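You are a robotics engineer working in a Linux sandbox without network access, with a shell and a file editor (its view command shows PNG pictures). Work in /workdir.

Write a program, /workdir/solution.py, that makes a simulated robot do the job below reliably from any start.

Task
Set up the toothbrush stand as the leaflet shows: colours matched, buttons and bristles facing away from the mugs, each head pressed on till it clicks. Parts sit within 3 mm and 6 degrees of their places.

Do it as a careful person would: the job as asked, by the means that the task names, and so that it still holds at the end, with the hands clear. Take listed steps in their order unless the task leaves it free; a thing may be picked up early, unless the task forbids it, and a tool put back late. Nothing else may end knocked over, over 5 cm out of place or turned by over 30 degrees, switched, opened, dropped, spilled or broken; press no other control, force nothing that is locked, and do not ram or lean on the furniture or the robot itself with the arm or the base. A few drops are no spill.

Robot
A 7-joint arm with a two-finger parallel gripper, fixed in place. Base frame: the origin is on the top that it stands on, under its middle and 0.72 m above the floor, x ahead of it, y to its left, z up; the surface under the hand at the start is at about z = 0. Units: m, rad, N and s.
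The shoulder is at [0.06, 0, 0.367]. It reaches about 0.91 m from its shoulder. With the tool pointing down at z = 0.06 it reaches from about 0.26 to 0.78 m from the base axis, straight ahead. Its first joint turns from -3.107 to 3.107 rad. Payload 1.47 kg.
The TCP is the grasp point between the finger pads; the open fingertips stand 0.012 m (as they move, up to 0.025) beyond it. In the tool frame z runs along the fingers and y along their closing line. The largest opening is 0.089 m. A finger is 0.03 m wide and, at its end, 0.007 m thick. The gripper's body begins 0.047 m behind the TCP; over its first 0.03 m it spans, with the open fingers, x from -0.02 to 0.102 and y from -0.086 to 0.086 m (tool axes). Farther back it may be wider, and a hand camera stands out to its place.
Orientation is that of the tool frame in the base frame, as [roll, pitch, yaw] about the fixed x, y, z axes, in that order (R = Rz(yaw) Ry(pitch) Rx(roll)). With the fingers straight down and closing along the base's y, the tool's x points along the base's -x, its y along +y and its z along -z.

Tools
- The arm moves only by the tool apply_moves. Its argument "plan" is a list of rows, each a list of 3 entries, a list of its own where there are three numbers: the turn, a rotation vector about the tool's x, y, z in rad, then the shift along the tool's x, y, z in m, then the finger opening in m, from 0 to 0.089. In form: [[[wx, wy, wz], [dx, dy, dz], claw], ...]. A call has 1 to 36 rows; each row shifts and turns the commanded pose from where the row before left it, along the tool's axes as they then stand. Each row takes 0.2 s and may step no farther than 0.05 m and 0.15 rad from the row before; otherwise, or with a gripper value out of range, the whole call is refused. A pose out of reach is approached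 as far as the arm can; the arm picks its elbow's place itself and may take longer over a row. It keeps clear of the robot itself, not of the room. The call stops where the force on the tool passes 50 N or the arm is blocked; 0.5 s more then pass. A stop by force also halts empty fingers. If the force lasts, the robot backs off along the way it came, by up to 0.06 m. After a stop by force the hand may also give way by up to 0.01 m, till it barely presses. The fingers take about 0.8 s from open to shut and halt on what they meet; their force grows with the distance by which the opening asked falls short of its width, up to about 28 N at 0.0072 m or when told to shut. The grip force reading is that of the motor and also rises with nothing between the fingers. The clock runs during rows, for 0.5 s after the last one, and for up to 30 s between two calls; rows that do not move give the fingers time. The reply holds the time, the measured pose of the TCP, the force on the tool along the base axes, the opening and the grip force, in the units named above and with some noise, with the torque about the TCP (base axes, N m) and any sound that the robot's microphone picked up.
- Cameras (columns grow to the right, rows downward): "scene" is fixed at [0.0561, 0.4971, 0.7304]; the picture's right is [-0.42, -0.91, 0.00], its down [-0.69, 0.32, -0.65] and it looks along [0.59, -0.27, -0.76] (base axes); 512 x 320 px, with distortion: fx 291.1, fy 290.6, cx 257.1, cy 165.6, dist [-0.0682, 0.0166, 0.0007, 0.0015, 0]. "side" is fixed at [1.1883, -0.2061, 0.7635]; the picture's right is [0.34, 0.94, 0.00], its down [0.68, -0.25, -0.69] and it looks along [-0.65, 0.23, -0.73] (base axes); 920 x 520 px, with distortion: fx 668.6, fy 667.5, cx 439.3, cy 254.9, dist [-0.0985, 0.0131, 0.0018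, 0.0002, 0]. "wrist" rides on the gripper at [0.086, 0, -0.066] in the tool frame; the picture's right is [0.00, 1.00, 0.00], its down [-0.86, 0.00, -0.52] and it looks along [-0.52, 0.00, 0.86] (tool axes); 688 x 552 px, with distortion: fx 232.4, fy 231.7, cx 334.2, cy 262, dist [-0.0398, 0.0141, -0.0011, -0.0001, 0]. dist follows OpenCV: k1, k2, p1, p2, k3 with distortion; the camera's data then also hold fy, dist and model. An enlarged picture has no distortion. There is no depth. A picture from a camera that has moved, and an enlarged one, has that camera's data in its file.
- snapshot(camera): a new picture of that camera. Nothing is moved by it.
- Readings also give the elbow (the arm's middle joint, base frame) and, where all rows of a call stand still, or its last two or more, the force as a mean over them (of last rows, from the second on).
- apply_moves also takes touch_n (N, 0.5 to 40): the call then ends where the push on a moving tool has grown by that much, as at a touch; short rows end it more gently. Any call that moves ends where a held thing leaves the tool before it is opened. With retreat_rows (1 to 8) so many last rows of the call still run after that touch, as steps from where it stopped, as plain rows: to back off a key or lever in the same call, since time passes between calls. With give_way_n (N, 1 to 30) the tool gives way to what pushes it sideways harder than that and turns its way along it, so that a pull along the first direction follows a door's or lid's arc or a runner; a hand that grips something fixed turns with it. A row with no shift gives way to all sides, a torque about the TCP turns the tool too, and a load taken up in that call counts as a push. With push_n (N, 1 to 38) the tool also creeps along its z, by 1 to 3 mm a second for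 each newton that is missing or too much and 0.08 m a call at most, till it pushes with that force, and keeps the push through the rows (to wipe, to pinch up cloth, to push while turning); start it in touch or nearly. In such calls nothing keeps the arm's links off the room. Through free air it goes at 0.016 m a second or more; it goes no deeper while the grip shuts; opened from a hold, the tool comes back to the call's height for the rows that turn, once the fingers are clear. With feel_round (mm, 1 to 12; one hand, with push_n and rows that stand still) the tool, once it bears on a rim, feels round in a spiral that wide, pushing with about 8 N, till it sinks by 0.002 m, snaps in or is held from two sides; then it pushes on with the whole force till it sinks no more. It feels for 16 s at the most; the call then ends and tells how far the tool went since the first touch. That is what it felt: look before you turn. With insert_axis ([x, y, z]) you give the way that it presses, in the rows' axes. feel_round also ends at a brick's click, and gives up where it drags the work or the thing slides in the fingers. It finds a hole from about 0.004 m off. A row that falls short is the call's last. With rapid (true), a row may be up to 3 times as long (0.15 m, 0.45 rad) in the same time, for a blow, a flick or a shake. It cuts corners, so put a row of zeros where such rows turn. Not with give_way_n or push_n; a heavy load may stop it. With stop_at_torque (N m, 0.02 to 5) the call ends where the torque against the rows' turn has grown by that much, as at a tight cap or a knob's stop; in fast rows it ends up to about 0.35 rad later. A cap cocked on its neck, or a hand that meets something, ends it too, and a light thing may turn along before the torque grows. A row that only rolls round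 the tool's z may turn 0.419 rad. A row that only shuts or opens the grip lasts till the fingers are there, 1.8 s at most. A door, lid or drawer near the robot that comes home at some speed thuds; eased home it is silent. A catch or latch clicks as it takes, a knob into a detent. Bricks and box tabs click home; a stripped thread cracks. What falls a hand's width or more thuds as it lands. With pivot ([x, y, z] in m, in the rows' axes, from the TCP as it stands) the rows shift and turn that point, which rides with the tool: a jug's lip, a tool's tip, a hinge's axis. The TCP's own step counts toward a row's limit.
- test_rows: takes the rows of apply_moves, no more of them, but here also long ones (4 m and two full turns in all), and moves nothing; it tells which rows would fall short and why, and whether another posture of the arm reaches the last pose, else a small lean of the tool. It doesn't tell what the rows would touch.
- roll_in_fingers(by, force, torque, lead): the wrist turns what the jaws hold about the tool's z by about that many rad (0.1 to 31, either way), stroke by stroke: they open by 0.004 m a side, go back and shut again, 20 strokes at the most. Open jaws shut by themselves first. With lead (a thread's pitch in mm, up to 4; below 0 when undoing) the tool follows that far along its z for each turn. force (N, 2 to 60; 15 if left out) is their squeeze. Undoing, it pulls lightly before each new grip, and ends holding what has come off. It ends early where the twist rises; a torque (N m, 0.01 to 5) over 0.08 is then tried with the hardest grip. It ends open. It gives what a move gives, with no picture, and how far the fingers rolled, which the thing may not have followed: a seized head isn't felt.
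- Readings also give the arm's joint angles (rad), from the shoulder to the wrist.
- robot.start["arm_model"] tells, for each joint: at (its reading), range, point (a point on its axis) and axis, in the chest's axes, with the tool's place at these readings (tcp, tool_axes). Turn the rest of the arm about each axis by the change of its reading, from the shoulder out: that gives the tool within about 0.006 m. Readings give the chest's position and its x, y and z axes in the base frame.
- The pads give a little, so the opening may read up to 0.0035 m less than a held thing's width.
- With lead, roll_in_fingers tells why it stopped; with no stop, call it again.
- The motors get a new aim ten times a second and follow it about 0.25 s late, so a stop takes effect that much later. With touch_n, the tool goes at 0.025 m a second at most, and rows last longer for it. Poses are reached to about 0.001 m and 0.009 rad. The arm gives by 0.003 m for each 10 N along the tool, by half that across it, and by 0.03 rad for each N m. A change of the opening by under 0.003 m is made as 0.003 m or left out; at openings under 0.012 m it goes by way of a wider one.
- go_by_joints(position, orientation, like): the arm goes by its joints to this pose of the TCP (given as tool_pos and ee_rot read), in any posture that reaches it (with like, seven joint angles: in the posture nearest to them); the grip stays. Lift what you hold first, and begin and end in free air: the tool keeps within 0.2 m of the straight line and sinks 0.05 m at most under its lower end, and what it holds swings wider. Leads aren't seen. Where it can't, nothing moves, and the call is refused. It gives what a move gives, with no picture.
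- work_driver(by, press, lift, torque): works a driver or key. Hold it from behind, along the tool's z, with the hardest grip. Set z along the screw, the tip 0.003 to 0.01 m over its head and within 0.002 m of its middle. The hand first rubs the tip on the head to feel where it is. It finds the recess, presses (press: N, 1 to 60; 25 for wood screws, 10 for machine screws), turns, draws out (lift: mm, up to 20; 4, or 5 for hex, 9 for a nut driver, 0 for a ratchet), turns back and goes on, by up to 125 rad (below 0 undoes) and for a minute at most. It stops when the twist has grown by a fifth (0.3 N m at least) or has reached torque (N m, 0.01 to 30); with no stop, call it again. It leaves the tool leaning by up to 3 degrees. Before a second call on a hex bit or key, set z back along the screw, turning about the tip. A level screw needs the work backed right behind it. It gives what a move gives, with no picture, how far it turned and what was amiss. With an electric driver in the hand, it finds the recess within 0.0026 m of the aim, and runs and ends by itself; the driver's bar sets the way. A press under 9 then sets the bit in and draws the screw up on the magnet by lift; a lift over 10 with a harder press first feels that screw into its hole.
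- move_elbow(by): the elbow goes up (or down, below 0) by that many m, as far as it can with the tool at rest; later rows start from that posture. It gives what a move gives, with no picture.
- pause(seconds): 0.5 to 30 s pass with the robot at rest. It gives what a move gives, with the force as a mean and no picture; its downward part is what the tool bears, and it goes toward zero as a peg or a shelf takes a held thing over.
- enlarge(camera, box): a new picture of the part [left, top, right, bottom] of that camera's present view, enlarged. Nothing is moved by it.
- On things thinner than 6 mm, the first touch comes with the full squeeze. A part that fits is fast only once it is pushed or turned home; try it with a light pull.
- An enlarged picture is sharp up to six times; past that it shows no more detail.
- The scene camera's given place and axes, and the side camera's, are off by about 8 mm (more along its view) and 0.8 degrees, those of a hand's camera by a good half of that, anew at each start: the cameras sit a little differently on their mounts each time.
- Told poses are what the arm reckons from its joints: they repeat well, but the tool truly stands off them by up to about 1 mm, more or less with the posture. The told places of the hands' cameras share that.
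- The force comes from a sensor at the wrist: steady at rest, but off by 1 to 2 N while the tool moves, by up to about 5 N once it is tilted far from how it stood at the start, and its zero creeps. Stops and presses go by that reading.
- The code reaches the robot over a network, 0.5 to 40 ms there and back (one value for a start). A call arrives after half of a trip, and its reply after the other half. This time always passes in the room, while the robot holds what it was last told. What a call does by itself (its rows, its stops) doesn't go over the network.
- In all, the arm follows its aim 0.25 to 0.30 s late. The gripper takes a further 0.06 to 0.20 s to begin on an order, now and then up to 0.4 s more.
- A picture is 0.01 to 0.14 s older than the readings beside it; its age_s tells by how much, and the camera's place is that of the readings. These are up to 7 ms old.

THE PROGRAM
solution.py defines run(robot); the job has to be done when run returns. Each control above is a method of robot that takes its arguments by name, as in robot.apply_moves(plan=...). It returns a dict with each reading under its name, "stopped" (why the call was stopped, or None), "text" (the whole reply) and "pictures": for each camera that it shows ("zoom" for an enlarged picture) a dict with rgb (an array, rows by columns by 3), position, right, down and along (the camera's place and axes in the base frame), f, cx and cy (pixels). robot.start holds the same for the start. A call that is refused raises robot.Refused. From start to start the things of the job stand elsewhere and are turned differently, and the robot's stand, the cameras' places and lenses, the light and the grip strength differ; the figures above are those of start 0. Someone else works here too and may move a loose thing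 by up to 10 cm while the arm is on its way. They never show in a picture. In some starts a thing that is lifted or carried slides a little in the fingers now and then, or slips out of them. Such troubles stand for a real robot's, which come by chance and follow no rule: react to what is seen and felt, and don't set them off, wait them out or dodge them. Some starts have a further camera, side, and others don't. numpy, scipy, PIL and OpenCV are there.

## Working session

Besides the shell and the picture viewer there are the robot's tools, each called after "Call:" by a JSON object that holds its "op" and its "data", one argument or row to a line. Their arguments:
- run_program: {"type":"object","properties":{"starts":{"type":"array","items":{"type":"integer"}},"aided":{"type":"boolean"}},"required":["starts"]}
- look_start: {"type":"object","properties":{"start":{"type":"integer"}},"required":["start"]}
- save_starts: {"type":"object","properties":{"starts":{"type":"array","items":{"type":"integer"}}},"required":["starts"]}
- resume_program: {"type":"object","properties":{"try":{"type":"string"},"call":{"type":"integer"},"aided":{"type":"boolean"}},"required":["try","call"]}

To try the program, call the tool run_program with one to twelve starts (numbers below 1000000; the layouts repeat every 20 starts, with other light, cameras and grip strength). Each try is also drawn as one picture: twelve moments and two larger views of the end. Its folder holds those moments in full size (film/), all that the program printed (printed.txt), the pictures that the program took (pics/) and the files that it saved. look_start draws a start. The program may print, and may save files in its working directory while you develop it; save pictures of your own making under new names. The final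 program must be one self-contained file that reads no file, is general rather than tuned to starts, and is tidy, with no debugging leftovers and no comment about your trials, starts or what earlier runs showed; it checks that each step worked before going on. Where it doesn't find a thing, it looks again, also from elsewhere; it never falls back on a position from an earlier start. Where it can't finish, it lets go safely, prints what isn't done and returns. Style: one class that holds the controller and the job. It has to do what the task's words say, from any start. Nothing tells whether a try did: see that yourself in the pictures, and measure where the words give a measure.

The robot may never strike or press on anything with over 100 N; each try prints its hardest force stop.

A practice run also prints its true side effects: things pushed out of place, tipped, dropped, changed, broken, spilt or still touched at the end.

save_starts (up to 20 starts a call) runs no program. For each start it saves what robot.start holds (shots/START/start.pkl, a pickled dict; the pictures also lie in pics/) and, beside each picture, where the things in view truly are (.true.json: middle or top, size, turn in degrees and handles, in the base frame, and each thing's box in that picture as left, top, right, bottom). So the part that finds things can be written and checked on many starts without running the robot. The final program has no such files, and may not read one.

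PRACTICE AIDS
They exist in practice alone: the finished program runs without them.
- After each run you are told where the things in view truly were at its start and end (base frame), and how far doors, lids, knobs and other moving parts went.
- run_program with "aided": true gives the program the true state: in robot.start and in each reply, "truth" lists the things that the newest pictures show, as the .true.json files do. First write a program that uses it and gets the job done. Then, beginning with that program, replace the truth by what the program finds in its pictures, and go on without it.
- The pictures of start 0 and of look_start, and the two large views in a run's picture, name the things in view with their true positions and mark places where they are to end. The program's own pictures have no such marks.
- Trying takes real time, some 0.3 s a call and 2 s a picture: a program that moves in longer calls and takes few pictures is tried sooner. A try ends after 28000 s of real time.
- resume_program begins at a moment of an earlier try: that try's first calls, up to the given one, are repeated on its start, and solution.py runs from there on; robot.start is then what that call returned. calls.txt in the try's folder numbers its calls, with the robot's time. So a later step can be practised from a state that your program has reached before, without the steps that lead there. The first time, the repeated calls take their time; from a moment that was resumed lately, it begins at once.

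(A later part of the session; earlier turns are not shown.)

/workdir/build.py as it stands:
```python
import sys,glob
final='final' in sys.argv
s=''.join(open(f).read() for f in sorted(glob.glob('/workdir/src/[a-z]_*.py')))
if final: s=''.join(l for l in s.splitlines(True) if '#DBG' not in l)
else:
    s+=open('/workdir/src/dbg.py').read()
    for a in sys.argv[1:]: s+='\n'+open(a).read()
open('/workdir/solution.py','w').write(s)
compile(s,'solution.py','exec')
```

```bash
cd /workdir && python build.py && cat src/b_vision.py src/c_search.py
```

```text
def white_of(rgb):
    """The colour cast of a picture, from its bright and nearly grey pixels."""
    pixels = rgb[::3, ::3].reshape(-1, 3).astype(float) + 1
    pixels = pixels[pixels.max(1) < 252]
    pixels = pixels[pixels.mean(1) >= np.median(pixels.mean(1))]
    shares = pixels / pixels.mean(1, keepdims=True)
    tinge = np.ptp(shares / np.median(shares, axis=0), axis=1)
    return np.median(shares[tinge <= max(0.2, tinge.min())], axis=0)


def make_view(picture, white):
    """A picture without distortion or colour cast, with its camera's told pose."""
    focal = np.array([picture["f"], picture.get("fy", picture["f"])], float)
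    centre = np.array([picture["cx"], picture["cy"]], float)
    rgb = picture["rgb"]
    if picture.get("dist") is not None:
        matrix = np.array([[focal[0], 0, centre[0]], [0, focal[1], centre[1]], [0, 0, 1]])
        rgb = cv2.undistort(rgb, matrix, np.array(picture["dist"], float))
    image = cv2.GaussianBlur(np.minimum(rgb / (255 * white), 1 / white.max()).astype(np.float32), (0, 0), 0.8)
    hue, saturation, value = cv2.split(cv2.cvtColor(image, cv2.COLOR_RGB2HSV))
    masks, tints = {}, {}
    for paint, (low, high, least, faint) in HUES.items():
        in_hue = ((hue - low) % 360 < high - low) & (value > 0.1)
        masks[paint], tints[paint] = in_hue & (saturation > least), in_hue & (saturation > faint)
    masks["white"] = masks["steel"] = (saturation < 0.16) & (value > 0.27)
    tints["white"] = tints["steel"] = saturation * value < 0.16 * np.maximum(value, 0.3)
    masks["dark"], tints["dark"] = value < 0.3, tints["white"] & (value < 0.45)
    axes = Rotation.from_matrix(np.array([picture[k] for k in ("right", "down", "along")]).T).as_matrix()
    told = frame(axes, picture["position"])
    return SimpleNamespace(told=told, pose=told, focal=focal, centre=centre, masks=masks, tints=tints, hand=[],
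                           size=np.array(rgb.shape[1::-1]), lab=cv2.cvtColor(image, cv2.COLOR_RGB2Lab))


def depth_in(view, points):
    return (points - view.pose[:3, 3]) @ view.pose[:3, 2]


def project(view, points):
    local = (points - view.pose[:3, 3]) @ view.pose[:3, :3]
    return local[..., :2] / np.maximum(local[..., 2:], MM) * view.focal + view.centre


def rays_of(view, pixels):
    return np.c_[(pixels - view.centre) / view.focal, np.ones(len(pixels))] @ view.pose[:3, :3].T


def in_frame(view, pixels, margin=0):
    return ((pixels >= margin) & (pixels <= view.size - 1 - margin)).all(-1)


def painted(view, paint, pixels, faintly=False):
    index = np.clip(np.rint(pixels), 0, view.size - 1).astype(int)
    return (view.tints if faintly else view.masks)[paint][index[..., 1], index[..., 0]]


def first_hits(view, pixels, things):
    """For each pixel the thing, the solid and the paint that its ray meets first (-1, -1, "" for none)."""
    rays = rays_of(view, pixels)
    rays /= np.linalg.norm(rays, axis=1, keepdims=True)
    nearest = np.full(len(rays), np.inf)
    which, piece, paint = np.full(len(rays), -1), np.full(len(rays), -1), np.full(len(rays), "", "U8")
    for i, thing in enumerate(things):
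        eye, local = carry(inverse(thing.pose), view.pose[:3, 3]), rays @ thing.pose[:3, :3]
        for j, body in enumerate(thing.shape):
            to = body.middle - eye
            near = np.flatnonzero(to @ to - (local @ to) ** 2 < body.radius ** 2)
            if not len(near):
                continue
            slope = local[near] @ body.planes[:, :3].T
            slope[slope == 0] = 1e-12
            reach = -(body.planes[:, :3] @ eye + body.planes[:, 3]) / slope
            enter = np.where(slope < 0, reach, -np.inf).max(1)
            hit = (enter > 0) & (enter < np.where(slope > 0, reach, np.inf).min(1)) & (enter < nearest[near])
            near = near[hit]
            nearest[near], which[near], piece[near], paint[near] = enter[hit], i, j, body.paint
    return which, piece, paint


def outline(view, thing, others=(), count=60):
    """Points on the thing's visible outlines and colour borders, with outward normals in the picture."""
    points, normals, owner = [np.empty((0, 3))], [np.empty((0, 2))], []
    for j, body in enumerate(thing.shape):
        corners = carry(thing.pose, body.points)
        if not body.traced or depth_in(view, corners).min() < 10 * MM:
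            continue
        pixels = project(view, corners)
        a = cv2.convexHull(pixels.astype(np.float32), returnPoints=False)[:, 0]
        b = np.roll(a, -1)
        sides = pixels[b] - pixels[a]
        lengths = np.linalg.norm(sides, axis=1) + 1e-9
        ends = np.cumsum(lengths)
        gap = max(2.0, ends[-1] / count)
        along = np.arange(gap / 2, ends[-1], gap)
        k = np.searchsorted(ends, along)
        back = ((ends[k] - along) / lengths[k])[:, None]
        points.append(corners[a[k]] * back + corners[b[k]] * (1 - back))
        normals.append(sides[k, ::-1] * [1, -1] / lengths[k, None])
        owner += [j] * len(k)
    points, normals, owner = np.vstack(points), np.vstack(normals), np.array(owner, int)
    pixels = project(view, points)
    which, piece, paint = first_hits(view, np.vstack([pixels - 1.5 * normals, pixels + 1.5 * normals]),
                                     [thing, *view.hand, *others])
    inner, outer = slice(len(pixels)), slice(len(pixels), None)
    keep = (in_frame(view, pixels, 4) & (which[inner] == 0) & (piece[inner] == owner) & (paint[outer] != "hand")
            & ((paint[inner] != paint[outer]) | ((which[outer] > 0) & (paint[inner] == "white"))))
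    return SimpleNamespace(points=points[keep], pixels=pixels[keep], normals=normals[keep],
                           paint=paint[inner][keep], piece=owner[keep])


def tally(views, thing, others=(), slack=1.2 * MM):
    """For each solid: how many outline points show its paint inside and not outside, and how many were tried."""
    hits, counts = np.zeros(len(thing.shape)), np.zeros(len(thing.shape))
    for view in views:
        line = outline(view, thing, others, count=40)
        step = np.maximum(1.5, slack * view.focal[0] / depth_in(view, line.points))[:, None] * line.normals
        for paint in set(line.paint) - {"steel"}:
            own = line.paint == paint
            good = (painted(view, paint, (line.pixels - step)[own], faintly=paint != "white")
                    & ~painted(view, paint, (line.pixels + step)[own]))
            np.add.at(hits, line.piece[own], good)
            np.add.at(counts, line.piece[own], 1)
    return hits, counts


def likeness(views, thing, others=()):
    """From 0 to 1: how well the thing's outlines match the pictures."""
    hits, counts = tally(views, thing, others)
    weights = np.array([1.0 if body.paint in HUES else 0.4 for body in thing.shape]) * np.minimum(counts, 12)
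    return float(weights @ (hits / np.maximum(counts, 1)) / max(weights.sum(), 12))


def is_gone(view, thing, others):
    """Whether the picture shows most of the thing's place, and other colours there than the thing's."""
    points = skin(thing)
    if depth_in(view, points).min() < 30 * MM:
        return False
    pixels = project(view, points[::len(points) // 150 + 1])
    which, _, paints = first_hits(view, pixels, [thing, *view.hand, *others])
    seen = (which == 0) & in_frame(view, pixels, 12)
    for margin in ((-18, 18), (18, 18)):
        seen &= first_hits(view, pixels + margin, view.hand)[0] < 0
    if seen.sum() < 0.6 * max((which >= 0).sum(), 20):
        return False
    shares = [painted(view, paint, pixels[seen & (paints == paint)], faintly=paint != "white").mean()
              for paint in set(paints[seen]) - {"red", "dark"} if (paints[seen] == paint).sum() > 15]
    return min(shares, default=1) < 0.25


def find_edges(view, line, reach):
    """How far along each normal the picture's edge lies (pixels), and how much to trust it."""
    steps = np.arange(-np.ceil(reach) - 3, np.ceil(reach) + 3.1, 0.5)
    track = line.pixels[:, None] + line.normals[:, None] * steps[:, None]
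    lab = cv2.remap(view.lab, track.astype(np.float32), None, cv2.INTER_LINEAR, borderMode=cv2.BORDER_REPLICATE)
    grey = np.isin(line.paint, ("white", "steel"))
    lab[np.isin(line.paint, list(HUES)), :, 0] *= 0.3
    slope = np.linalg.norm(lab[:, 2:] - lab[:, :-2], axis=2)
    inside, beyond = np.zeros((2, *track.shape[:2]), bool)
    for paint in set(line.paint):
        own = line.paint == paint
        inside[own] = painted(view, paint, track[own], faintly=True)
        beyond[own] = painted(view, paint, track[own], faintly=paint in ("white", "steel"))
    before, here, after = slope[:, 4:-6], slope[:, 5:-5], slope[:, 6:-4]
    fitting = inside[:, :-12] * np.where(beyond[:, 12:], np.where(grey, 0.5, 0.0)[:, None], 1.0)
    trust = (here >= before) * (here >= after) * fitting * np.minimum(here / 5, 1) ** 2
    steps = steps[6:-6]
    best = (np.arange(len(trust)), np.argmax(trust * here ** 0.25 / (1 + (steps / reach) ** 2), axis=1))
    bend = np.minimum(before[best] - 2 * here[best] + after[best], -1e-6)
    return steps[best[1]] + 0.25 * (before[best] - after[best]) / bend, trust[best]


def support(views, thing, others=()):
    """From 0 to 1: how much of the thing's outline lies right on edges of the pictures."""
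    marks = [np.zeros(10)]
    for view in views:
        line = outline(view, thing, others)
        if len(line.pixels):
            slack = max(1.0, 0.3 * MM * view.focal[0] / depth_in(view, line.points).mean())
            miss, trust = find_edges(view, line, 2 * slack)
            marks.append(np.minimum(2 * trust, 1) * np.exp(-0.5 * (miss / slack) ** 2))
    return float(np.concatenate(marks).mean())


def quality(views, thing, others=()):
    """From 0 to 2; about 1 and more where the thing is truly there."""
    return likeness(views, thing, others) + support(views, thing, others)


def pixel_rates(view, line, about):
    """How each outline point moves along its normal for a twist of the thing in the frame `about`."""
    local = carry(inverse(view.pose), line.points)
    scaled = line.normals * view.focal / local[:, 2:]
    rate = np.c_[scaled, -(scaled * local[:, :2]).sum(1) / local[:, 2]] @ view.pose[:3, :3].T @ about[:3, :3]
    return np.c_[rate, np.cross(carry(inverse(about), line.points), rate)]


def solve_edges(rates, misses, trust, spread, drift, sigma):
    """The robust least-squares step, with the drift so far held back by the spreads `sigma`."""
    step = np.zeros(len(sigma))
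    for widen in (4, 2, 1, 1):
        weights = 0.5 * trust / (1 + ((misses - rates @ step) / (widen * spread)) ** 2) ** 2
        normal = rates.T @ (rates * weights[:, None]) + np.diag(sigma ** -2.0)
        step = np.linalg.solve(normal, rates.T @ (weights * misses) - drift / sigma ** 2)
    return step


def fit(views, thing, sigma, others=(), about=None, reach=4 * MM):
    """Move the thing's outlines onto the pictures' edges; `sigma` is its freedom in the frame `about`."""
    first, sigma = thing.pose, np.maximum(sigma, 1e-6)
    about = first if about is None else about
    drift = np.zeros(6)
    for share in (1, 0.7, 0.45, 0.3, 0.15, 0.1):
        parts = []
        for view in views:
            line = outline(view, thing, others)
            if len(line.pixels):
                span = max(2.5, share * reach * view.focal[0] / depth_in(view, line.points).mean())
                parts.append((pixel_rates(view, line, about @ frame(None, drift[:3])),
                              *find_edges(view, line, span), np.full(len(line.pixels), max(1.0, span / 3))))
        if not parts:
            break
        drift += solve_edges(*map(np.concatenate, zip(*parts)), drift, sigma)
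        thing.pose = twisted(first, drift, about)
    return quality(views, thing, others)



# Where a part must (+1) and must not (-1) show a paint ("own": its colour): millimetres along its
# axis, toward the camera and to both sides.
PROBES = {
    "mug": [("own", 1, 36, 0, 0), ("own", 1, 8, 26, 0), ("own", 1, 36, 0, 20), ("own", 1, 66, -15, 0),
            ("own", -1, 36, 0, 34), ("own", -1, 78, -28, 0), ("own", -1, -5, 32, 0)],
    "ring": [("own", 1, 7, 9, 0), ("own", 1, 9, 0, 7.5), ("own", 1, 9, -7.5, 0),
             ("own", -1, 7, 0, 15), ("own", -1, 13, -13, 0), ("own", -1, -3, 13, 0)],
    "handle": [("own", 1, 42, 13.5, 0), ("own", 1, 42, 10, 8), ("white", 1, 12, 13.5, 0), ("white", 1, 105, 12, 0),
               ("own", -1, 42, 0, 19), ("own", -1, 12, 13.5, 0)],
    "tube": [("teal", 1, 10, 15, 0), ("teal", 1, 10, 11, 9), ("teal", 1, 48, 14, 0), ("white", 1, 105, 0, 0),
             ("teal", -1, 10, 0, 21), ("teal", -1, -6, 18, 0)],
    "head": [("thin", 1, 10, 2, 0), ("white", 1, 2, 4, 0), ("white", 1, 26, 0, 0), ("white", 1, 70, 0, 0),
             ("white", -1, 8, 0, 12), ("white", -1, 36, 0, 12), ("white", -1, -3, 11, 0)]}
# The ways that a fallen part's axis may point.
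ANY_AXIS = [UP] + [turn(UP * yaw * DEG) @ turn([tilt * DEG, 0, 0]) @ UP
                   for tilt in (20, 55, 75, 90, 105, 125) for yaw in range(0, 360, 30 if tilt == 20 else 12)]


def unexplained(view, things, paints):
    """The picture with masks that leave out what these things account for of these paints."""
    masks = {paint: mask.astype(np.uint8) for paint, mask in view.masks.items()}
    for thing in things:
        for body in thing.shape:
            corners = carry(thing.pose, body.points)
            if body.paint in paints and depth_in(view, corners).min() > 10 * MM:
                hull = cv2.convexHull(project(view, corners).astype(np.int32))
                cv2.fillConvexPoly(masks[body.paint], hull, 0)
                cv2.polylines(masks[body.paint], [hull], True, 0, 2)
    masks["thin"] = cv2.morphologyEx(masks["white"], cv2.MORPH_TOPHAT, np.ones((23, 23), np.uint8))
    return SimpleNamespace(**{**vars(view), "masks": {paint: mask > 0 for paint, mask in masks.items()}})


def probes_of(thing):
    return [(thing.colour if paint == "own" else paint, sign, z * MM, front * MM, way * side * MM)
            for paint, sign, z, front, side in PROBES[thing.kind] for way in ((1, -1) if side else (1,))]


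def votes_for(views, paint, points):
    """For each point that has this paint in two pictures or more, about the share of those that show it so."""
    votes, seen = np.zeros((2, len(points)))
    for view in views:
        pixels = project(view, points)
        inside = in_frame(view, pixels)
        votes += painted(view, paint, pixels) & inside
        seen += inside
    return votes / (seen + 1) * (votes > 1)


def probe_scores(views, thing, feet, axis):
    """How well the part would match the pictures with its foot at each of `feet` and this axis."""
    probes = probes_of(thing)
    signs = np.array([probe[1] for probe in probes])
    weights = np.where(signs > 0, 1 / (signs > 0).sum(), -1 / (signs < 0).sum())
    total, count = np.zeros(len(feet)), np.zeros(len(feet))
    for view in views:
        front = view.pose[:3, 3] - feet
        end = np.sign(front @ axis)[:, None]
        front -= np.outer(front @ axis, axis)
        front /= np.linalg.norm(front, axis=1, keepdims=True) + 1e-9
        side = np.cross(axis, front)
        pixels = [project(view, feet + z * axis + f * front * (1 if 0 < z < HEIGHT[thing.kind] else end) + s * side)
                  for _, _, z, f, s in probes]
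        score = np.maximum(weights @ [painted(view, probe[0], at) for probe, at in zip(probes, pixels)], 0)
        seen = in_frame(view, np.array(pixels)).all(0)
        total += seen * score ** 2
        count += seen * np.where(score > 0, 1, 0.3)
    return total / (count + 1)


def peaks(scores, points, apart, count):
    found, scores = [], scores.copy()
    while len(found) < count and len(scores) and scores.max() > 0.1:
        found.append(int(scores.argmax()))
        scores[np.linalg.norm(points - points[found[-1]], axis=1) < apart] = 0
    return found


def guesses_for(views, thing, marks, axes, count):
    """The likeliest poses of a part with one of these axes and its first probe at one of the marks."""
    paint, _, height, _, _ = probes_of(thing)[0]
    votes = votes_for(views, paint, marks)
    marks, votes = marks[votes > 0.35], votes[votes > 0.35]
    marks = marks[np.argsort(-votes - np.random.default_rng(0).uniform(0, 0.35, len(votes)))[:500000 // len(axes)]]
    ends = np.vstack([np.c_[marks - height * axis, marks + (HEIGHT[thing.kind] - height) * axis] for axis in axes])
    scores = np.concatenate([probe_scores(views, thing, marks - height * axis, axis) for axis in axes])
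    scores[ends[:, [2, 5]].min(1) < -5 * MM] = 0
    return [frame(Rotation.align_vectors([axes[k // len(marks)]], [UP])[0].as_matrix(), ends[k, :3])
            for k in peaks(scores, ends, 0.016 + HEIGHT[thing.kind] / 8, count)]


def best_spin(views, thing, others):
    """Turn a part that has a front about its axis to where it matches best."""
    if thing.kind in ROUND:
        return
    first, scores = thing.pose, []
    spins = np.arange(0, PERIOD[thing.kind] - DEG, 10 * DEG)
    for spin in spins:
        thing.pose = first @ upright(0, 0, 0, spin)
        scores.append(tally(views, thing, others, slack=0.8 * MM)[0].sum())
    scores = np.array(scores)
    thing.pose = first @ upright(0, 0, 0, spins[np.argmax(2 * scores + np.roll(scores, 1) + np.roll(scores, -1))])


def fit_freely(views, thing, sigma, others):
    """Fit a part whose turn about its axis is unknown."""
    fit(views, thing, sigma * [1, 1, 1, 1, 1, 0], others)
    best_spin(views, thing, others)
    return fit(views, thing, sigma * [1, 1, 1, 1, 1, thing.kind not in ROUND], others)


def find_stand(view, height):
    """The best match for the stand in one picture: its score, pose and order of colours."""
    spots = []
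    for colour in COLOURS:
        _, _, stats, middles = cv2.connectedComponentsWithStats(view.masks[colour].astype(np.uint8))
        rays = rays_of(view, middles[1:])
        depth = (height + 7 * MM - view.pose[2, 3]) / np.minimum(rays[:, 2], -1e-3)
        area = stats[1:, cv2.CC_STAT_AREA] * (depth / view.focal[0]) ** 2
        pads = (area > 4e-4) & (area < 6e-3) & (depth < 2)
        spots += list((view.pose[:3, 3] + rays * depth[:, None])[pads])
    marks = [[(x, PAD_Y, 7 * MM), (x - 14 * MM, PAD_Y, 7 * MM), (x + 14 * MM, PAD_Y, 7 * MM),
              (x - 16 * MM, 0, 18 * MM), (x + 16 * MM, 0, 18 * MM)] for x in ROW]
    blanks = [(x + 35 * MM, y, 0) for x in ROW for y in (PAD_Y / 2, 90 * MM)]
    best = (0.0, None, None)
    for a, b in permutations(spots, 2):
        gap = np.linalg.norm(b - a) / (ROW[1] - ROW[0])
        places = round(gap)
        if not 1 <= places <= 3 or abs(gap - places) > 0.2:
            continue
        for first in range(4 - places):
            pose = upright(*(a + b)[:2] / 2, height, np.arctan2(*(b - a)[1::-1]))
            pose = pose @ frame(None, (-(ROW[first] + ROW[first + places]) / 2, -PAD_Y, 0))
            pixels = project(view, carry(pose, marks))
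            shown = {c: (painted(view, c, pixels) & in_frame(view, pixels)).mean(1) for c in COLOURS}
            order = max(permutations(COLOURS), key=lambda o: sum(shown[c][i] for i, c in enumerate(o)))
            score = (0.8 * np.mean([shown[c][i] for i, c in enumerate(order)])
                     + 0.2 * painted(view, "white", project(view, carry(pose, blanks))).mean())
            if score > best[0]:
                best = (score, pose, order)
    return best


def triangulate(first, second):
    """Points in space from the features that two pictures share."""
    finder = cv2.SIFT_create(contrastThreshold=0.02)
    (keys_a, marks_a), (keys_b, marks_b) = (finder.detectAndCompute((view.lab[..., 0] * 2.55).astype(np.uint8), None)
                                            for view in (first, second))
    if min(len(keys_a), len(keys_b)) < 2:
        return np.empty((0, 3))
    pairs = np.array([(keys_a[a.queryIdx].pt, keys_b[a.trainIdx].pt)
                      for a, b in cv2.BFMatcher().knnMatch(marks_a, marks_b, k=2)
                      if a.distance < 0.7 * b.distance]).reshape(-1, 2, 2)
    along_a, along_b = rays_of(first, pairs[:, 0]), rays_of(second, pairs[:, 1])
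    across = np.cross(along_a, along_b)
    depth = (np.cross(second.pose[:3, 3] - first.pose[:3, 3], along_b) * across).sum(1) / ((across ** 2).sum(1) + 1e-12)
    points = first.pose[:3, 3] + along_a * depth[:, None]
    return points[(depth > 0.05) & (depth < 1) & (np.linalg.norm(project(second, points) - pairs[:, 1], axis=1) < 1.2)]


def sheet_through(points):
    """Points over the whole of the flat, upright sheet that most of these lie on: the leaflet."""
    if len(points) < 8:
        return np.empty((0, 3))
    trios = points[np.random.default_rng(0).integers(len(points), size=(300, 3))]
    normals = np.cross(trios[:, 1] - trios[:, 0], trios[:, 2] - trios[:, 0])
    gaps = np.einsum("ijk,ik->ij", points - trios[:, :1], normals)
    points = points[max(abs(gaps) < 6 * MM * np.linalg.norm(normals, axis=1, keepdims=True), key=np.sum)]
    if len(points) < 8 or np.ptp(points[:, 2]) < 0.04:
        return np.empty((0, 3))
    middle = points.mean(0)
    normal = np.linalg.svd(points - middle, full_matrices=False)[2][2]
    if abs(normal[2]) > 0.7:
        return np.empty((0, 3))
    across = np.cross(normal, UP) / np.linalg.norm(normal[:2])
    rise = np.cross(across, normal) / np.linalg.norm(normal[:2])
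    sides = (points - middle) @ across
    return np.array([middle + side * across + (z - middle[2]) * rise
                     for side in np.arange(sides.min() - 0.04, sides.max() + 0.05, 0.012)
                     for z in np.arange(0, points[:, 2].max() + 0.13, 0.012)])
```

```bash
cd /workdir && cat src/e_look.py src/f_plan.py src/z_run.py build.py
```

```text
    # Looking

    def look(self, at=None):
        """A picture of the hand camera; with `at`, enlarged round these points."""
        if at is None:
            picture = self.robot.snapshot(camera="wrist")["pictures"]["wrist"]
        else:
            self.lens.pose = self.tool @ self.mount @ self.correction
            pixels = np.clip(project(self.lens, at), 0, self.lens.size)
            half = np.clip((np.ptp(pixels, axis=0) / 2 + 12) / self.lens.size, 1 / 12, 0.5).max() * self.lens.size
            middle = np.clip((pixels.min(0) + pixels.max(0)) / 2, half, self.lens.size - half)
            box = np.r_[middle - half, middle + half].astype(int).tolist()
            picture = self.robot.enlarge(camera="wrist", box=box)["pictures"]["zoom"]
        view = make_view(picture, self.white)
        view.pose, self.mount = view.told @ self.correction, inverse(self.tool) @ view.told
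        view.hand = [SimpleNamespace(pose=self.tool, shape=hand_shape(round(self.opening, 3)))]
        dbg_view(self, view)  #DBG
        return view

    def close_up(self, thing):
        return self.look(carry(thing.pose, skin_of(thing.kind, thing.colour) * [1.3, 1.3, 1]))

    def viewpoint(self, target, wrist_turn, lean, distance):
        """The tool pose from which the camera looks at the target."""
        tool = frame(pointing(self.azimuth(frame(None, target)) + np.pi - wrist_turn, lean))
        camera = tool @ self.mount
        return shifted(tool, target - distance * camera[:3, 2] - camera[:3, 3])

    def locate_stand(self):
        """Find the stand roughly, from the first pictures or else by looking round."""
        guesses = [find_stand(make_view(picture, white_of(picture["rgb"])), self.mat + PLATE)
                   for picture in self.robot.start["pictures"].values()]
        targets = [pose[:3, 3] for score, pose, _ in sorted(guesses, key=lambda guess: -guess[0]) if score > 0.7]
        targets += [self.pivots[0] * [1, 1, 0] + turn(UP * angle * DEG) @ [0.45, 0, 0] for angle in (0, 45, -45)]
        for target in targets:
            goal = self.viewpoint(target, 0, -0.2, 0.45)
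            if np.isfinite(self.postures([goal])[2][0]):
                self.unfold(goal)
                view = self.look()
                score, pose, order = find_stand(view, self.mat + PLATE)
                if score > 0.85:
                    self.stand = self.stand or new_thing("stand", order)
                    self.move_stand(pose)
                    return view
        raise RuntimeError("the stand was not found")

    def move_stand(self, pose):
        """Note a new pose of the stand; what is seated on it goes along."""
        for thing in self.seated():
            thing.pose = pose @ inverse(self.surveyed) @ thing.pose
        self.stand.pose = self.surveyed = pose

    def calibrate(self, views):
        """Fit the stand's pose and the camera's true place on the hand to several pictures together."""
        first, correction, drift = self.stand.pose, self.correction, np.zeros(12)
        camera = np.full(6, 1e-6) if self.things else np.repeat([5 * MM, DEG], 3)
        sigma = np.r_[20 * MM, 20 * MM, 1e-5, 1e-6, 1e-6, 5 * DEG, camera]
        for reach in np.array([13, 10, 7, 5, 3, 2, 1.5, 1.5]) * MM:
            parts = []
            for view in views:
                line = outline(view, self.stand, self.seated())
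                if len(line.pixels):
                    span = max(2.5, reach * view.focal[0] / depth_in(view, line.points).mean())
                    rates = np.c_[pixel_rates(view, line, self.stand.pose), -pixel_rates(view, line, view.pose)]
                    parts.append((rates, *find_edges(view, line, span), np.full(len(rates), max(1.0, span / 3))))
            if not parts:
                break
            drift += solve_edges(*map(np.concatenate, zip(*parts)), drift, sigma)
            self.move_stand(twisted(first, drift[:6], first))
            self.correction = correction @ frame(turn(drift[9:]), drift[6:9])
            for view in views:
                view.pose = view.told @ self.correction
        dbg('cal', (drift[6:9] / MM).round(2), (drift[9:] / DEG).round(2), show(self.stand.pose), likeness(views, self.stand, self.seated()))  #DBG

    def tour(self):
        """Pictures of the whole mat from several sides, and enlarged ones of the stand."""
        self.grip, wide, close = OPEN, [], []
        for spot, wrist_turn, lean, distance in (((0.02, 0.02), 1.5, 0, 0.35), ((-0.17, -0.06), 0.5, -0.3, 0.36),
                                                 ((0, 0.02), 0, -0.4, 0.33), ((0, 0.02), -0.9, 0.15, 0.35),
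                                                 ((0, 0.02), -1.7, -0.1, 0.34), ((0.18, -0.05), -0.3, 0, 0.36)):
            goal = self.viewpoint(carry(self.stand.pose, (*spot, 0)), wrist_turn, lean, distance)
            goal = raised(goal, max(0, 0.26 - goal[2, 3]))
            if self.route(goal):
                self.travel(goal)
                wide.append(self.look())
                if abs(spot[0]) < 0.1:
                    close.append(self.look(np.vstack([skin(thing) for thing in [self.stand, *self.seated()]])))
        if len(close) < 2:
            raise RuntimeError("the hand can't get round the stand")
        return wide, close

    def look_round(self):
        """A tour after which the stand's pose agrees with the pictures; if it doesn't, the stand is looked for."""
        for lost in (self.stand is None, True):
            first = [self.locate_stand()] if lost else []
            self.stand.pose = self.surveyed
            wide, close = self.tour()
            dbg('stand', likeness(close, self.stand, self.seated()))  #DBG
            if lost or likeness(close, self.stand, self.seated()) < 0.7:
                self.calibrate(close)
            if likeness(close, self.stand, self.seated()) > (0.5 if self.things else 0.7):
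                for view in first + wide:
                    view.pose = view.told @ self.correction
                return first + wide, close
        raise RuntimeError("the pictures of the stand don't agree")

    def survey(self):
        """Find the stand, the camera's true place, the parts and what else stands near."""
        wide, _ = self.look_round()
        self.things = [new_thing(kind, colour) for kind in ("mug", "handle", "ring") for colour in self.stand.colour]
        self.things += [new_thing("tube", None)] + [new_thing("head", None) for _ in ROW]
        for thing in self.things:
            self.search(thing, wide)
        points = np.vstack([triangulate(a, b) for a, b in zip(wide, wide[1:])])
        pins = [thing.pose[:3, 3] + UP * z * MM for thing in self.others() if thing.kind == "head" for z in (5, 15)]
        self.clutter = np.vstack([self.without_parts(points), *pins])
        self.floor = self.floor_between(np.array([thing.pose[:2, 3] for thing in self.others()]))

    def floor_between(self, places):
        """Points of the mat that lie between these places."""
        grid = np.mgrid[-1:1:0.015, -1:1:0.015].reshape(2, -1).T
        edges = ConvexHull(places, qhull_options="QJ").equations
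        grid = grid[(grid @ edges[:, :2].T + edges[:, 2]).max(1) < -0.01]
        return np.c_[grid, np.full(len(grid), self.mat)]

    def without_parts(self, points):
        """Those of the points that lie close together, above the table and on none of the parts, and the leaflet."""
        points = points[(points[:, 2] > 0.04) & (np.linalg.norm(points - self.stand.pose[:3, 3], axis=1) < 0.7)
                        & (np.linalg.norm((points - self.pivots[0])[:, :2], axis=1) > 0.17)]
        known = np.vstack([skin(thing)[::5] for thing in self.others()])
        points = points[cKDTree(known).query(points)[0] > 0.03]
        points = points[cKDTree(points).query_ball_point(points, 0.03, return_length=True) > 3]
        return np.vstack([points, sheet_through(points)])

    def look_over(self):
        """Look at everything again: check that each part is where it was, and find those that are not."""
        wide, close = self.look_round()
        for thing in self.others(self.stand):
            self.confirm(thing, close if thing.seat else wide)
        hints = self.find_lost(wide)
        for spot in [*hints[:2], *carry(self.stand.pose, OUTSKIRTS)]:
            if self.lost():
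                self.find_lost(self.circle(spot, 0.33))
        for thing in self.lost():
            thing.tries += 3

    def lost(self):
        return [thing for thing in self.things if thing.pose is None and thing.tries < TRIES]

    def find_lost(self, views):
        """Search these pictures for the lost parts; for those still missing, tell where to look more closely."""
        hints = []
        for thing in self.lost() if len(views) > 1 else ():
            hint = self.search(thing, views)
            if thing.pose is not None and self.freedom(thing) is FALLEN:
                self.study(thing)
            if thing.pose is None and hint is not None:
                hints.append(hint)
        return hints

    def confirm(self, thing, views):
        """Check a part against pictures of the whole mat; a finished one must still face the right way."""
        before, others, sigma = thing.pose, self.others(thing), SEATED * [1, 1, 1, 0.3, 0.3, 1]
        if thing.done:
            score = fit_freely(views, thing, sigma, others)
        else:
            score = fit(views, thing, sigma * [1, 1, 1, 1, 1, 0], others, reach=2 * MM)
        dbg('still there', thing.name, round(score, 2), dbg_diff(thing.pose, before))  #DBG
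        if score < 0.7 or np.linalg.norm(thing.pose[:3, 3] - before[:3, 3]) > 3 * MM:
            self.forget(thing)
        elif thing.done and abs(self.misturn(thing)) > ASKEW:
            heads = [other for other in self.seated() if (other.kind, other.seat) == ("head", thing.seat)]
            (heads or [thing])[0].done = False
        else:
            thing.pose = before

    def forget(self, thing, mistaken=False):
        if mistaken:
            self.mistaken.append((thing.kind, thing.pose[:3, 3]))
        thing.pose, thing.seat, thing.done = None, None, False

    def freedom(self, thing):
        if thing.seat:
            return SEATED
        return STANDING if tilt_of(thing.pose) < 1e-3 and abs(thing.pose[2, 3] - self.mat) < 1e-4 else FALLEN

    def settle(self, thing):
        """A part that is about upright on the mat stands on it."""
        if not thing.seat and tilt_of(thing.pose) < 6 * DEG and abs(thing.pose[2, 3] - self.mat) < 4.5 * MM:
            thing.pose = upright(*thing.pose[:2, 3], self.mat, yaw_of(thing.pose))

    def guesses(self, thing, views):
        """Groups of poses, each with its seat, that a lost part may have: on the mat, in a seat, or fallen."""
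        paints = {"head": ("white",), "mug": ()}.get(thing.kind, HUES)
        views = [unexplained(view, self.others(thing), paints) for view in views]
        grid = carry(self.stand.pose, np.mgrid[-0.6:0.6:2.5 * MM, -0.4:0.4:2.5 * MM, :1].reshape(3, -1).T) * [1, 1, 0]
        marks = grid + UP * (self.mat + probes_of(thing)[0][2])
        yield [(pose, None) for pose in guesses_for(views, thing, marks, [UP], 3)]
        yield [(pose, seat) for seat in self.seats(thing, ready=False)
               for pose in poses_in_seat(thing.kind, self.seat_pose(thing.kind, seat))]
        marks = np.vstack([grid[k % 2::2] + UP * z for k, z in enumerate(np.arange(5, 75, 4) * MM)])
        yield [(pose, None) for pose in guesses_for(views, thing, marks, ANY_AXIS, 6)]

    def search(self, thing, views):
        """Find a part in pictures of the whole mat; tell the likeliest place on the mat or table in any case."""
        others, found = self.others(thing), [(0, None, None)]
        for group in self.guesses(thing, views):
            for thing.pose, thing.seat in group:
                score = fit_freely(views, thing, self.freedom(thing), others)
                self.settle(thing)
                score += 0.15 * (self.freedom(thing) is not FALLEN)
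                score -= 0.3 * sum(kind == thing.kind and np.linalg.norm(place - thing.pose[:3, 3]) < 0.01
                                   for kind, place in self.mistaken)
                dbg2('   cand', thing.name, thing.seat, round(score, 2), show(thing.pose))  #DBG
                found.append((score, thing.pose, thing.seat))
            found.sort(key=lambda entry: -entry[0])
            thing.seat = None
            if found[0][0] > 1.05:
                break
        thing.pose, thing.seat = found[0][1:] if found[0][0] > 0.75 else (None, None)
        dbg('search', thing.name, thing.seat, round(found[0][0], 2), show(thing.pose))  #DBG
        return next((pose[:3, 3] * [1, 1, 0] for score, pose, seat in found if score > 0.3 and not seat), None)

    def circle(self, target, distance, thing=None):
        """Pictures of a place from several sides; with a thing, enlarged round it."""
        views = []
        for side in (-1.9, -0.6, 0.6, 1.9):
            for wrist_turn, lean in product((side, side + 0.6 * np.sign(side)), (0, -0.5, 0.5)):
                if path := self.route(self.viewpoint(target, wrist_turn, lean, distance)):
                    self.follow(path)
                    views.append(self.close_up(thing) if thing else self.look())
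                    break
        return views

    def study(self, thing):
        """Fit a fallen part to enlarged pictures from several sides, also lying flat and either way round."""
        views, others, found = self.circle(skin(thing).mean(0), 0.24, thing), self.others(thing), []
        if not views:
            return
        for thing.pose in (thing.pose, tipped(thing, 90 * DEG), tipped(thing, -90 * DEG)):
            found.append((fit_freely(views, thing, FALLEN, others), thing.pose))
        score, thing.pose = max(found, key=lambda entry: entry[0])
        self.settle(thing)
        dbg('study', thing.name, round(score, 2), show(thing.pose), 'lowest', lowest(thing.shape, thing.pose)); [dbg_draw(view, [thing], others, 'study') for view in views]  #DBG
        if score < 0.6:
            self.forget(thing, mistaken=True)

    # Planning

    def part(self, kind, colour):
        return next(thing for thing in self.things if (thing.kind, thing.colour) == (kind, colour))

    def beneath(self, thing, seat):
        """The parts that a ring or a head sits on."""
        kinds = {"ring": ("handle",), "head": ("handle", "ring")}.get(thing.kind, ())
        return [self.part(kind, seat) for kind in kinds if seat]

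    def seats(self, thing, ready=True):
        """The seats that a part may go to; with `ready`, only where all beneath it is finished."""
        if thing.seat or thing.kind == "tube":
            return [thing.seat or "cup"]
        taken = [other.seat for other in self.things if other.kind == thing.kind]
        return [seat for seat in ([thing.colour] if thing.colour else self.stand.colour) if seat not in taken
                and all(below.done if ready else below.seat for below in self.beneath(thing, seat))]

    def seat_pose(self, kind, seat):
        if kind == "tube":
            return self.stand.pose @ frame(None, (*CUP, 0))
        pose = self.stand.pose @ frame(None, (ROW[self.stand.colour.index(seat)], PAD_Y * (kind == "mug"), 0))
        handle = self.part("handle", seat)
        if kind in ("ring", "head") and handle.seat:
            pose = handle.pose @ upright(0, 0, 0, yaw_of(pose) - yaw_of(handle.pose))
        return pose @ frame(None, UP * {"ring": SHOULDER, "head": NECK}.get(kind, 0))

    @staticmethod
    def goals(thing, seat, pose):
        """The seat with each pose that the part may have there."""
        return [(seat, pose @ upright(0, 0, 0, spin)) for spin in np.arange(0, 359 * DEG, PERIOD[thing.kind])]

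    def reach_costs(self, poses, rise):
        """For each pose, the arm's strain there and `rise` above, and the places of its joints."""
        _, places, strain = self.postures([*poses, *(raised(pose, rise) for pose in poses)])
        return strain.reshape(2, -1).max(0), places[:len(poses)]

    def room_cost(self, pose, places, opening, points, floor):
        """The cost of having little room round the hand and the arm, whose elbow may swing lower than planned."""
        room = min(self.hand_room(pose, opening, points, floor), self.arm_room(places[None], points) - 5 * MM)
        if room < 2 * MM:
            return np.inf
        sagging = places - np.outer(np.arange(len(places)) == 3, UP * 0.1)
        return 3 * max(0, 1 - room / (14 * MM)) ** 2 + 2 * (self.arm_room(sagging[None], self.clutter) < 0)

    def placing(self, thing, grasp, width, goals, cost=0.0, limit=12.0):
        """The cheapest way to set the part down with this grasp at one of the goals, or None."""
        tools, best = np.array([pose @ grasp for _, pose in goals]).reshape(-1, 4, 4), None
        if not len(tools) or tools[:, 2, 2].min() > -0.4:
            return None
        totals, places = self.reach_costs(tools, 0.045)
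        start = self.wrist_turn(thing.pose @ grasp)
        for i, ((seat, _), tool) in enumerate(zip(goals, tools)):
            totals[i] += cost + 0.05 * abs(self.wrist_turn(tool) - start)
            if seat and thing.kind in VANTAGE:
                totals[i] += 0.3 - 0.3 * np.cos(heading_of(tool) - yaw_of(self.stand.pose) - VANTAGE[thing.kind])
        around = {seat: self.obstacles(thing, *self.beneath(thing, seat)) for seat in {seat for seat, _ in goals}}
        loose = np.vstack([SLAB, *map(skin, self.loose(thing))])
        for i in np.argsort(totals):
            seat, goal = goals[i]
            points, gap = (loose, MM) if seat else (around[seat], 0.015)
            if totals[i] < limit and distance_to(thing.shape, carry(inverse(goal), points)) > gap:
                total = totals[i] + self.room_cost(tools[i], places[i], width + 8 * MM, around[seat], self.mat)
                if total < limit:
                    best, limit = SimpleNamespace(thing=thing, grasp=grasp, width=width, seat=seat, goal=goal,
                                                  cost=total), total
        return best

    def plan(self, thing, goals):
        """The cheapest way to take the part and set it down at one of the goals, or None."""
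        options = lying_grasps(thing) if is_lying(thing) else upright_grasps(thing.kind, thing.colour)
        costs, grasps, widths = map(np.array, zip(*options))
        picks, points = thing.pose @ grasps, self.obstacles(thing, *self.beneath(thing, thing.seat))
        strain, places = self.reach_costs(picks, 0.06)
        costs = costs + strain + [sum(2 * np.exp(-(np.linalg.norm(turn_between(pick, tried)) / 0.4) ** 2)
                                      for tried in thing.failed) for pick in picks]
        best, limit, floor = None, 12.0, min(self.mat, lowest(thing.shape, thing.pose))
        for k in np.argsort(costs):
            if costs[k] < limit:
                cost = costs[k] + self.room_cost(picks[k], places[k], opened(widths[k]), points, floor)
                if cost < limit and (plan := self.placing(thing, grasps[k], widths[k], goals, cost, limit + 0.1)):
                    best, limit = plan, plan.cost - 0.1
        return best

    def plan_seat(self, thing, seats):
        return self.plan(thing, [goal for seat in seats
                                 for goal in self.goals(thing, seat, self.seat_pose(thing.kind, seat))])

    def choose(self, todo):
        """The next move among these parts: the one that is cheap and leaves the others cheap."""
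        def outlook(plan):
            thing, before = plan.thing, (plan.thing.pose, plan.thing.seat)
            thing.pose, thing.seat = plan.goal, plan.seat
            rest = [self.plan_seat(other, self.seats(other)) for other in todo if other is not thing]
            thing.pose, thing.seat = before
            return 1.2 * plan.cost + sum(later.cost if later else 12 for later in rest)

        plans = [self.plan_seat(thing, [seat]) for thing in todo for seat in self.seats(thing)]
        return min(filter(None, plans), key=outlook, default=None)

    def free_spots(self, thing, away_from=()):
        """A few roomy places on the mat, in easy reach."""
        feet = self.floor[abs(np.linalg.norm((self.floor - self.pivots[0])[:, :2], axis=1) - 0.53) < 0.19]
        for other in away_from:
            feet = feet[np.linalg.norm((feet - skin(other).mean(0))[:, :2], axis=1) > 0.12]
        room = cKDTree(self.obstacles(thing)[:, :2]).query(feet[:, :2])[0]
        scores = (room > 0.035) * (1 + np.minimum(room, 0.07) - 0.1 * np.linalg.norm(feet - thing.pose[:3, 3], axis=1))
        return feet[peaks(scores, feet, 0.045, 6)]

    def goals_aside(self, thing, tilt=0.0, away_from=()):
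        """Poses of the part on the free spots, with this tilt and turned every way."""
        rest = tipped(thing, tilt)
        rest = shifted(rest, -np.r_[carry(rest, UP * HEIGHT[thing.kind] / 2)[:2], lowest(thing.shape, rest)])
        return [(None, upright(*spot, yaw) @ rest) for spot in self.free_spots(thing, away_from)
                for yaw in np.arange(0, 360, 15) * DEG]

    def plan_rescue(self, thing):
        """A way to stand a lying part up, or else to lay it where that is easier."""
        # A ring that is tipped over half way drops flat by itself.
        standing = self.goals_aside(thing, 40 * DEG * (thing.kind == "ring"))
        plan = self.plan(thing, standing)
        if plan and plan.cost < 5:
            return plan
        lying, handy = self.goals_aside(thing, tilt_of(thing.pose)), []
        for cost, grasp, width in lying_grasps(thing):
            if up := self.placing(thing, grasp, width, standing, cost):
                handy.append(self.placing(thing, grasp, width + 10 * MM, lying, up.cost, plan.cost - 2 if plan else 10))
        handy = sorted(filter(None, handy), key=lambda later: later.cost)
        return self.plan(thing, [(None, later.goal) for later in handy if later.cost < handy[0].cost + 1]) or plan

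    def plan_aside(self, thing, away_from=()):
        """A way to stand the part on a free spot, facing about as it will have to."""
        facing = [goal for spot in self.free_spots(thing, away_from)
                  for goal in self.goals(thing, None, upright(*spot, yaw_of(self.stand.pose)))]
        return self.plan(thing, facing) or self.plan(thing, self.goals_aside(thing, 0, away_from))

    def hindrance(self, thing):
        """The loose neighbour without which, and without all nearer ones, there is a way to move the part."""
        ends = cKDTree([skin(thing).mean(0), *(self.seat_pose(thing.kind, seat)[:3, 3] for seat in self.seats(thing))])
        loose = sorted(self.loose(thing), key=lambda other: ends.query(skin(other).mean(0))[0])[:6]
        poses, found = [other.pose for other in loose], None
        for other in loose:
            other.pose = None
            if self.plan_rescue(thing) if is_lying(thing) else self.plan_seat(thing, self.seats(thing)):
                found = other
                break
        for other, pose in zip(loose, poses):
            other.pose = pose
        return found

    def make_way(self, thing):
        """For a part that can't be set in one move: a move that takes it, or what hinders it, to a free spot."""
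        other = self.hindrance(thing)
        if other and other.tries < TRIES and (plan := self.plan_aside(other, away_from=(thing, other))):
            return plan
        return None if is_lying(thing) else self.plan_aside(thing)

    def next_plan(self):
        """Fallen parts are stood up first; then comes the leaflet's earliest unfinished step."""
        left = [thing for thing in self.others(self.stand) if not thing.done and thing.tries < TRIES]
        for thing in filter(is_lying, left):
            if plan := self.plan_rescue(thing):
                return plan
        for kind in ORDER:
            todo = [thing for thing in left if thing.kind == kind and self.seats(thing)]
            ready = [thing for thing in todo if not is_lying(thing)]
            plan = self.choose([thing for thing in ready if thing.seat] or ready)
            if plan := plan or next(filter(None, map(self.make_way, todo)), None):
                return plan
        return None


def run(robot):
    ToothbrushStand(robot).run()
import sys,glob
final='final' in sys.argv
s=''.join(open(f).read() for f in sorted(glob.glob('/workdir/src/[a-z]_*.py')))
if final: s=''.join(l for l in s.splitlines(True) if '#DBG' not in l)
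else:
    s+=open('/workdir/src/dbg.py').read()
    for a in sys.argv[1:]: s+='\n'+open(a).read()
open('/workdir/solution.py','w').write(s)
compile(s,'solution.py','exec')
```

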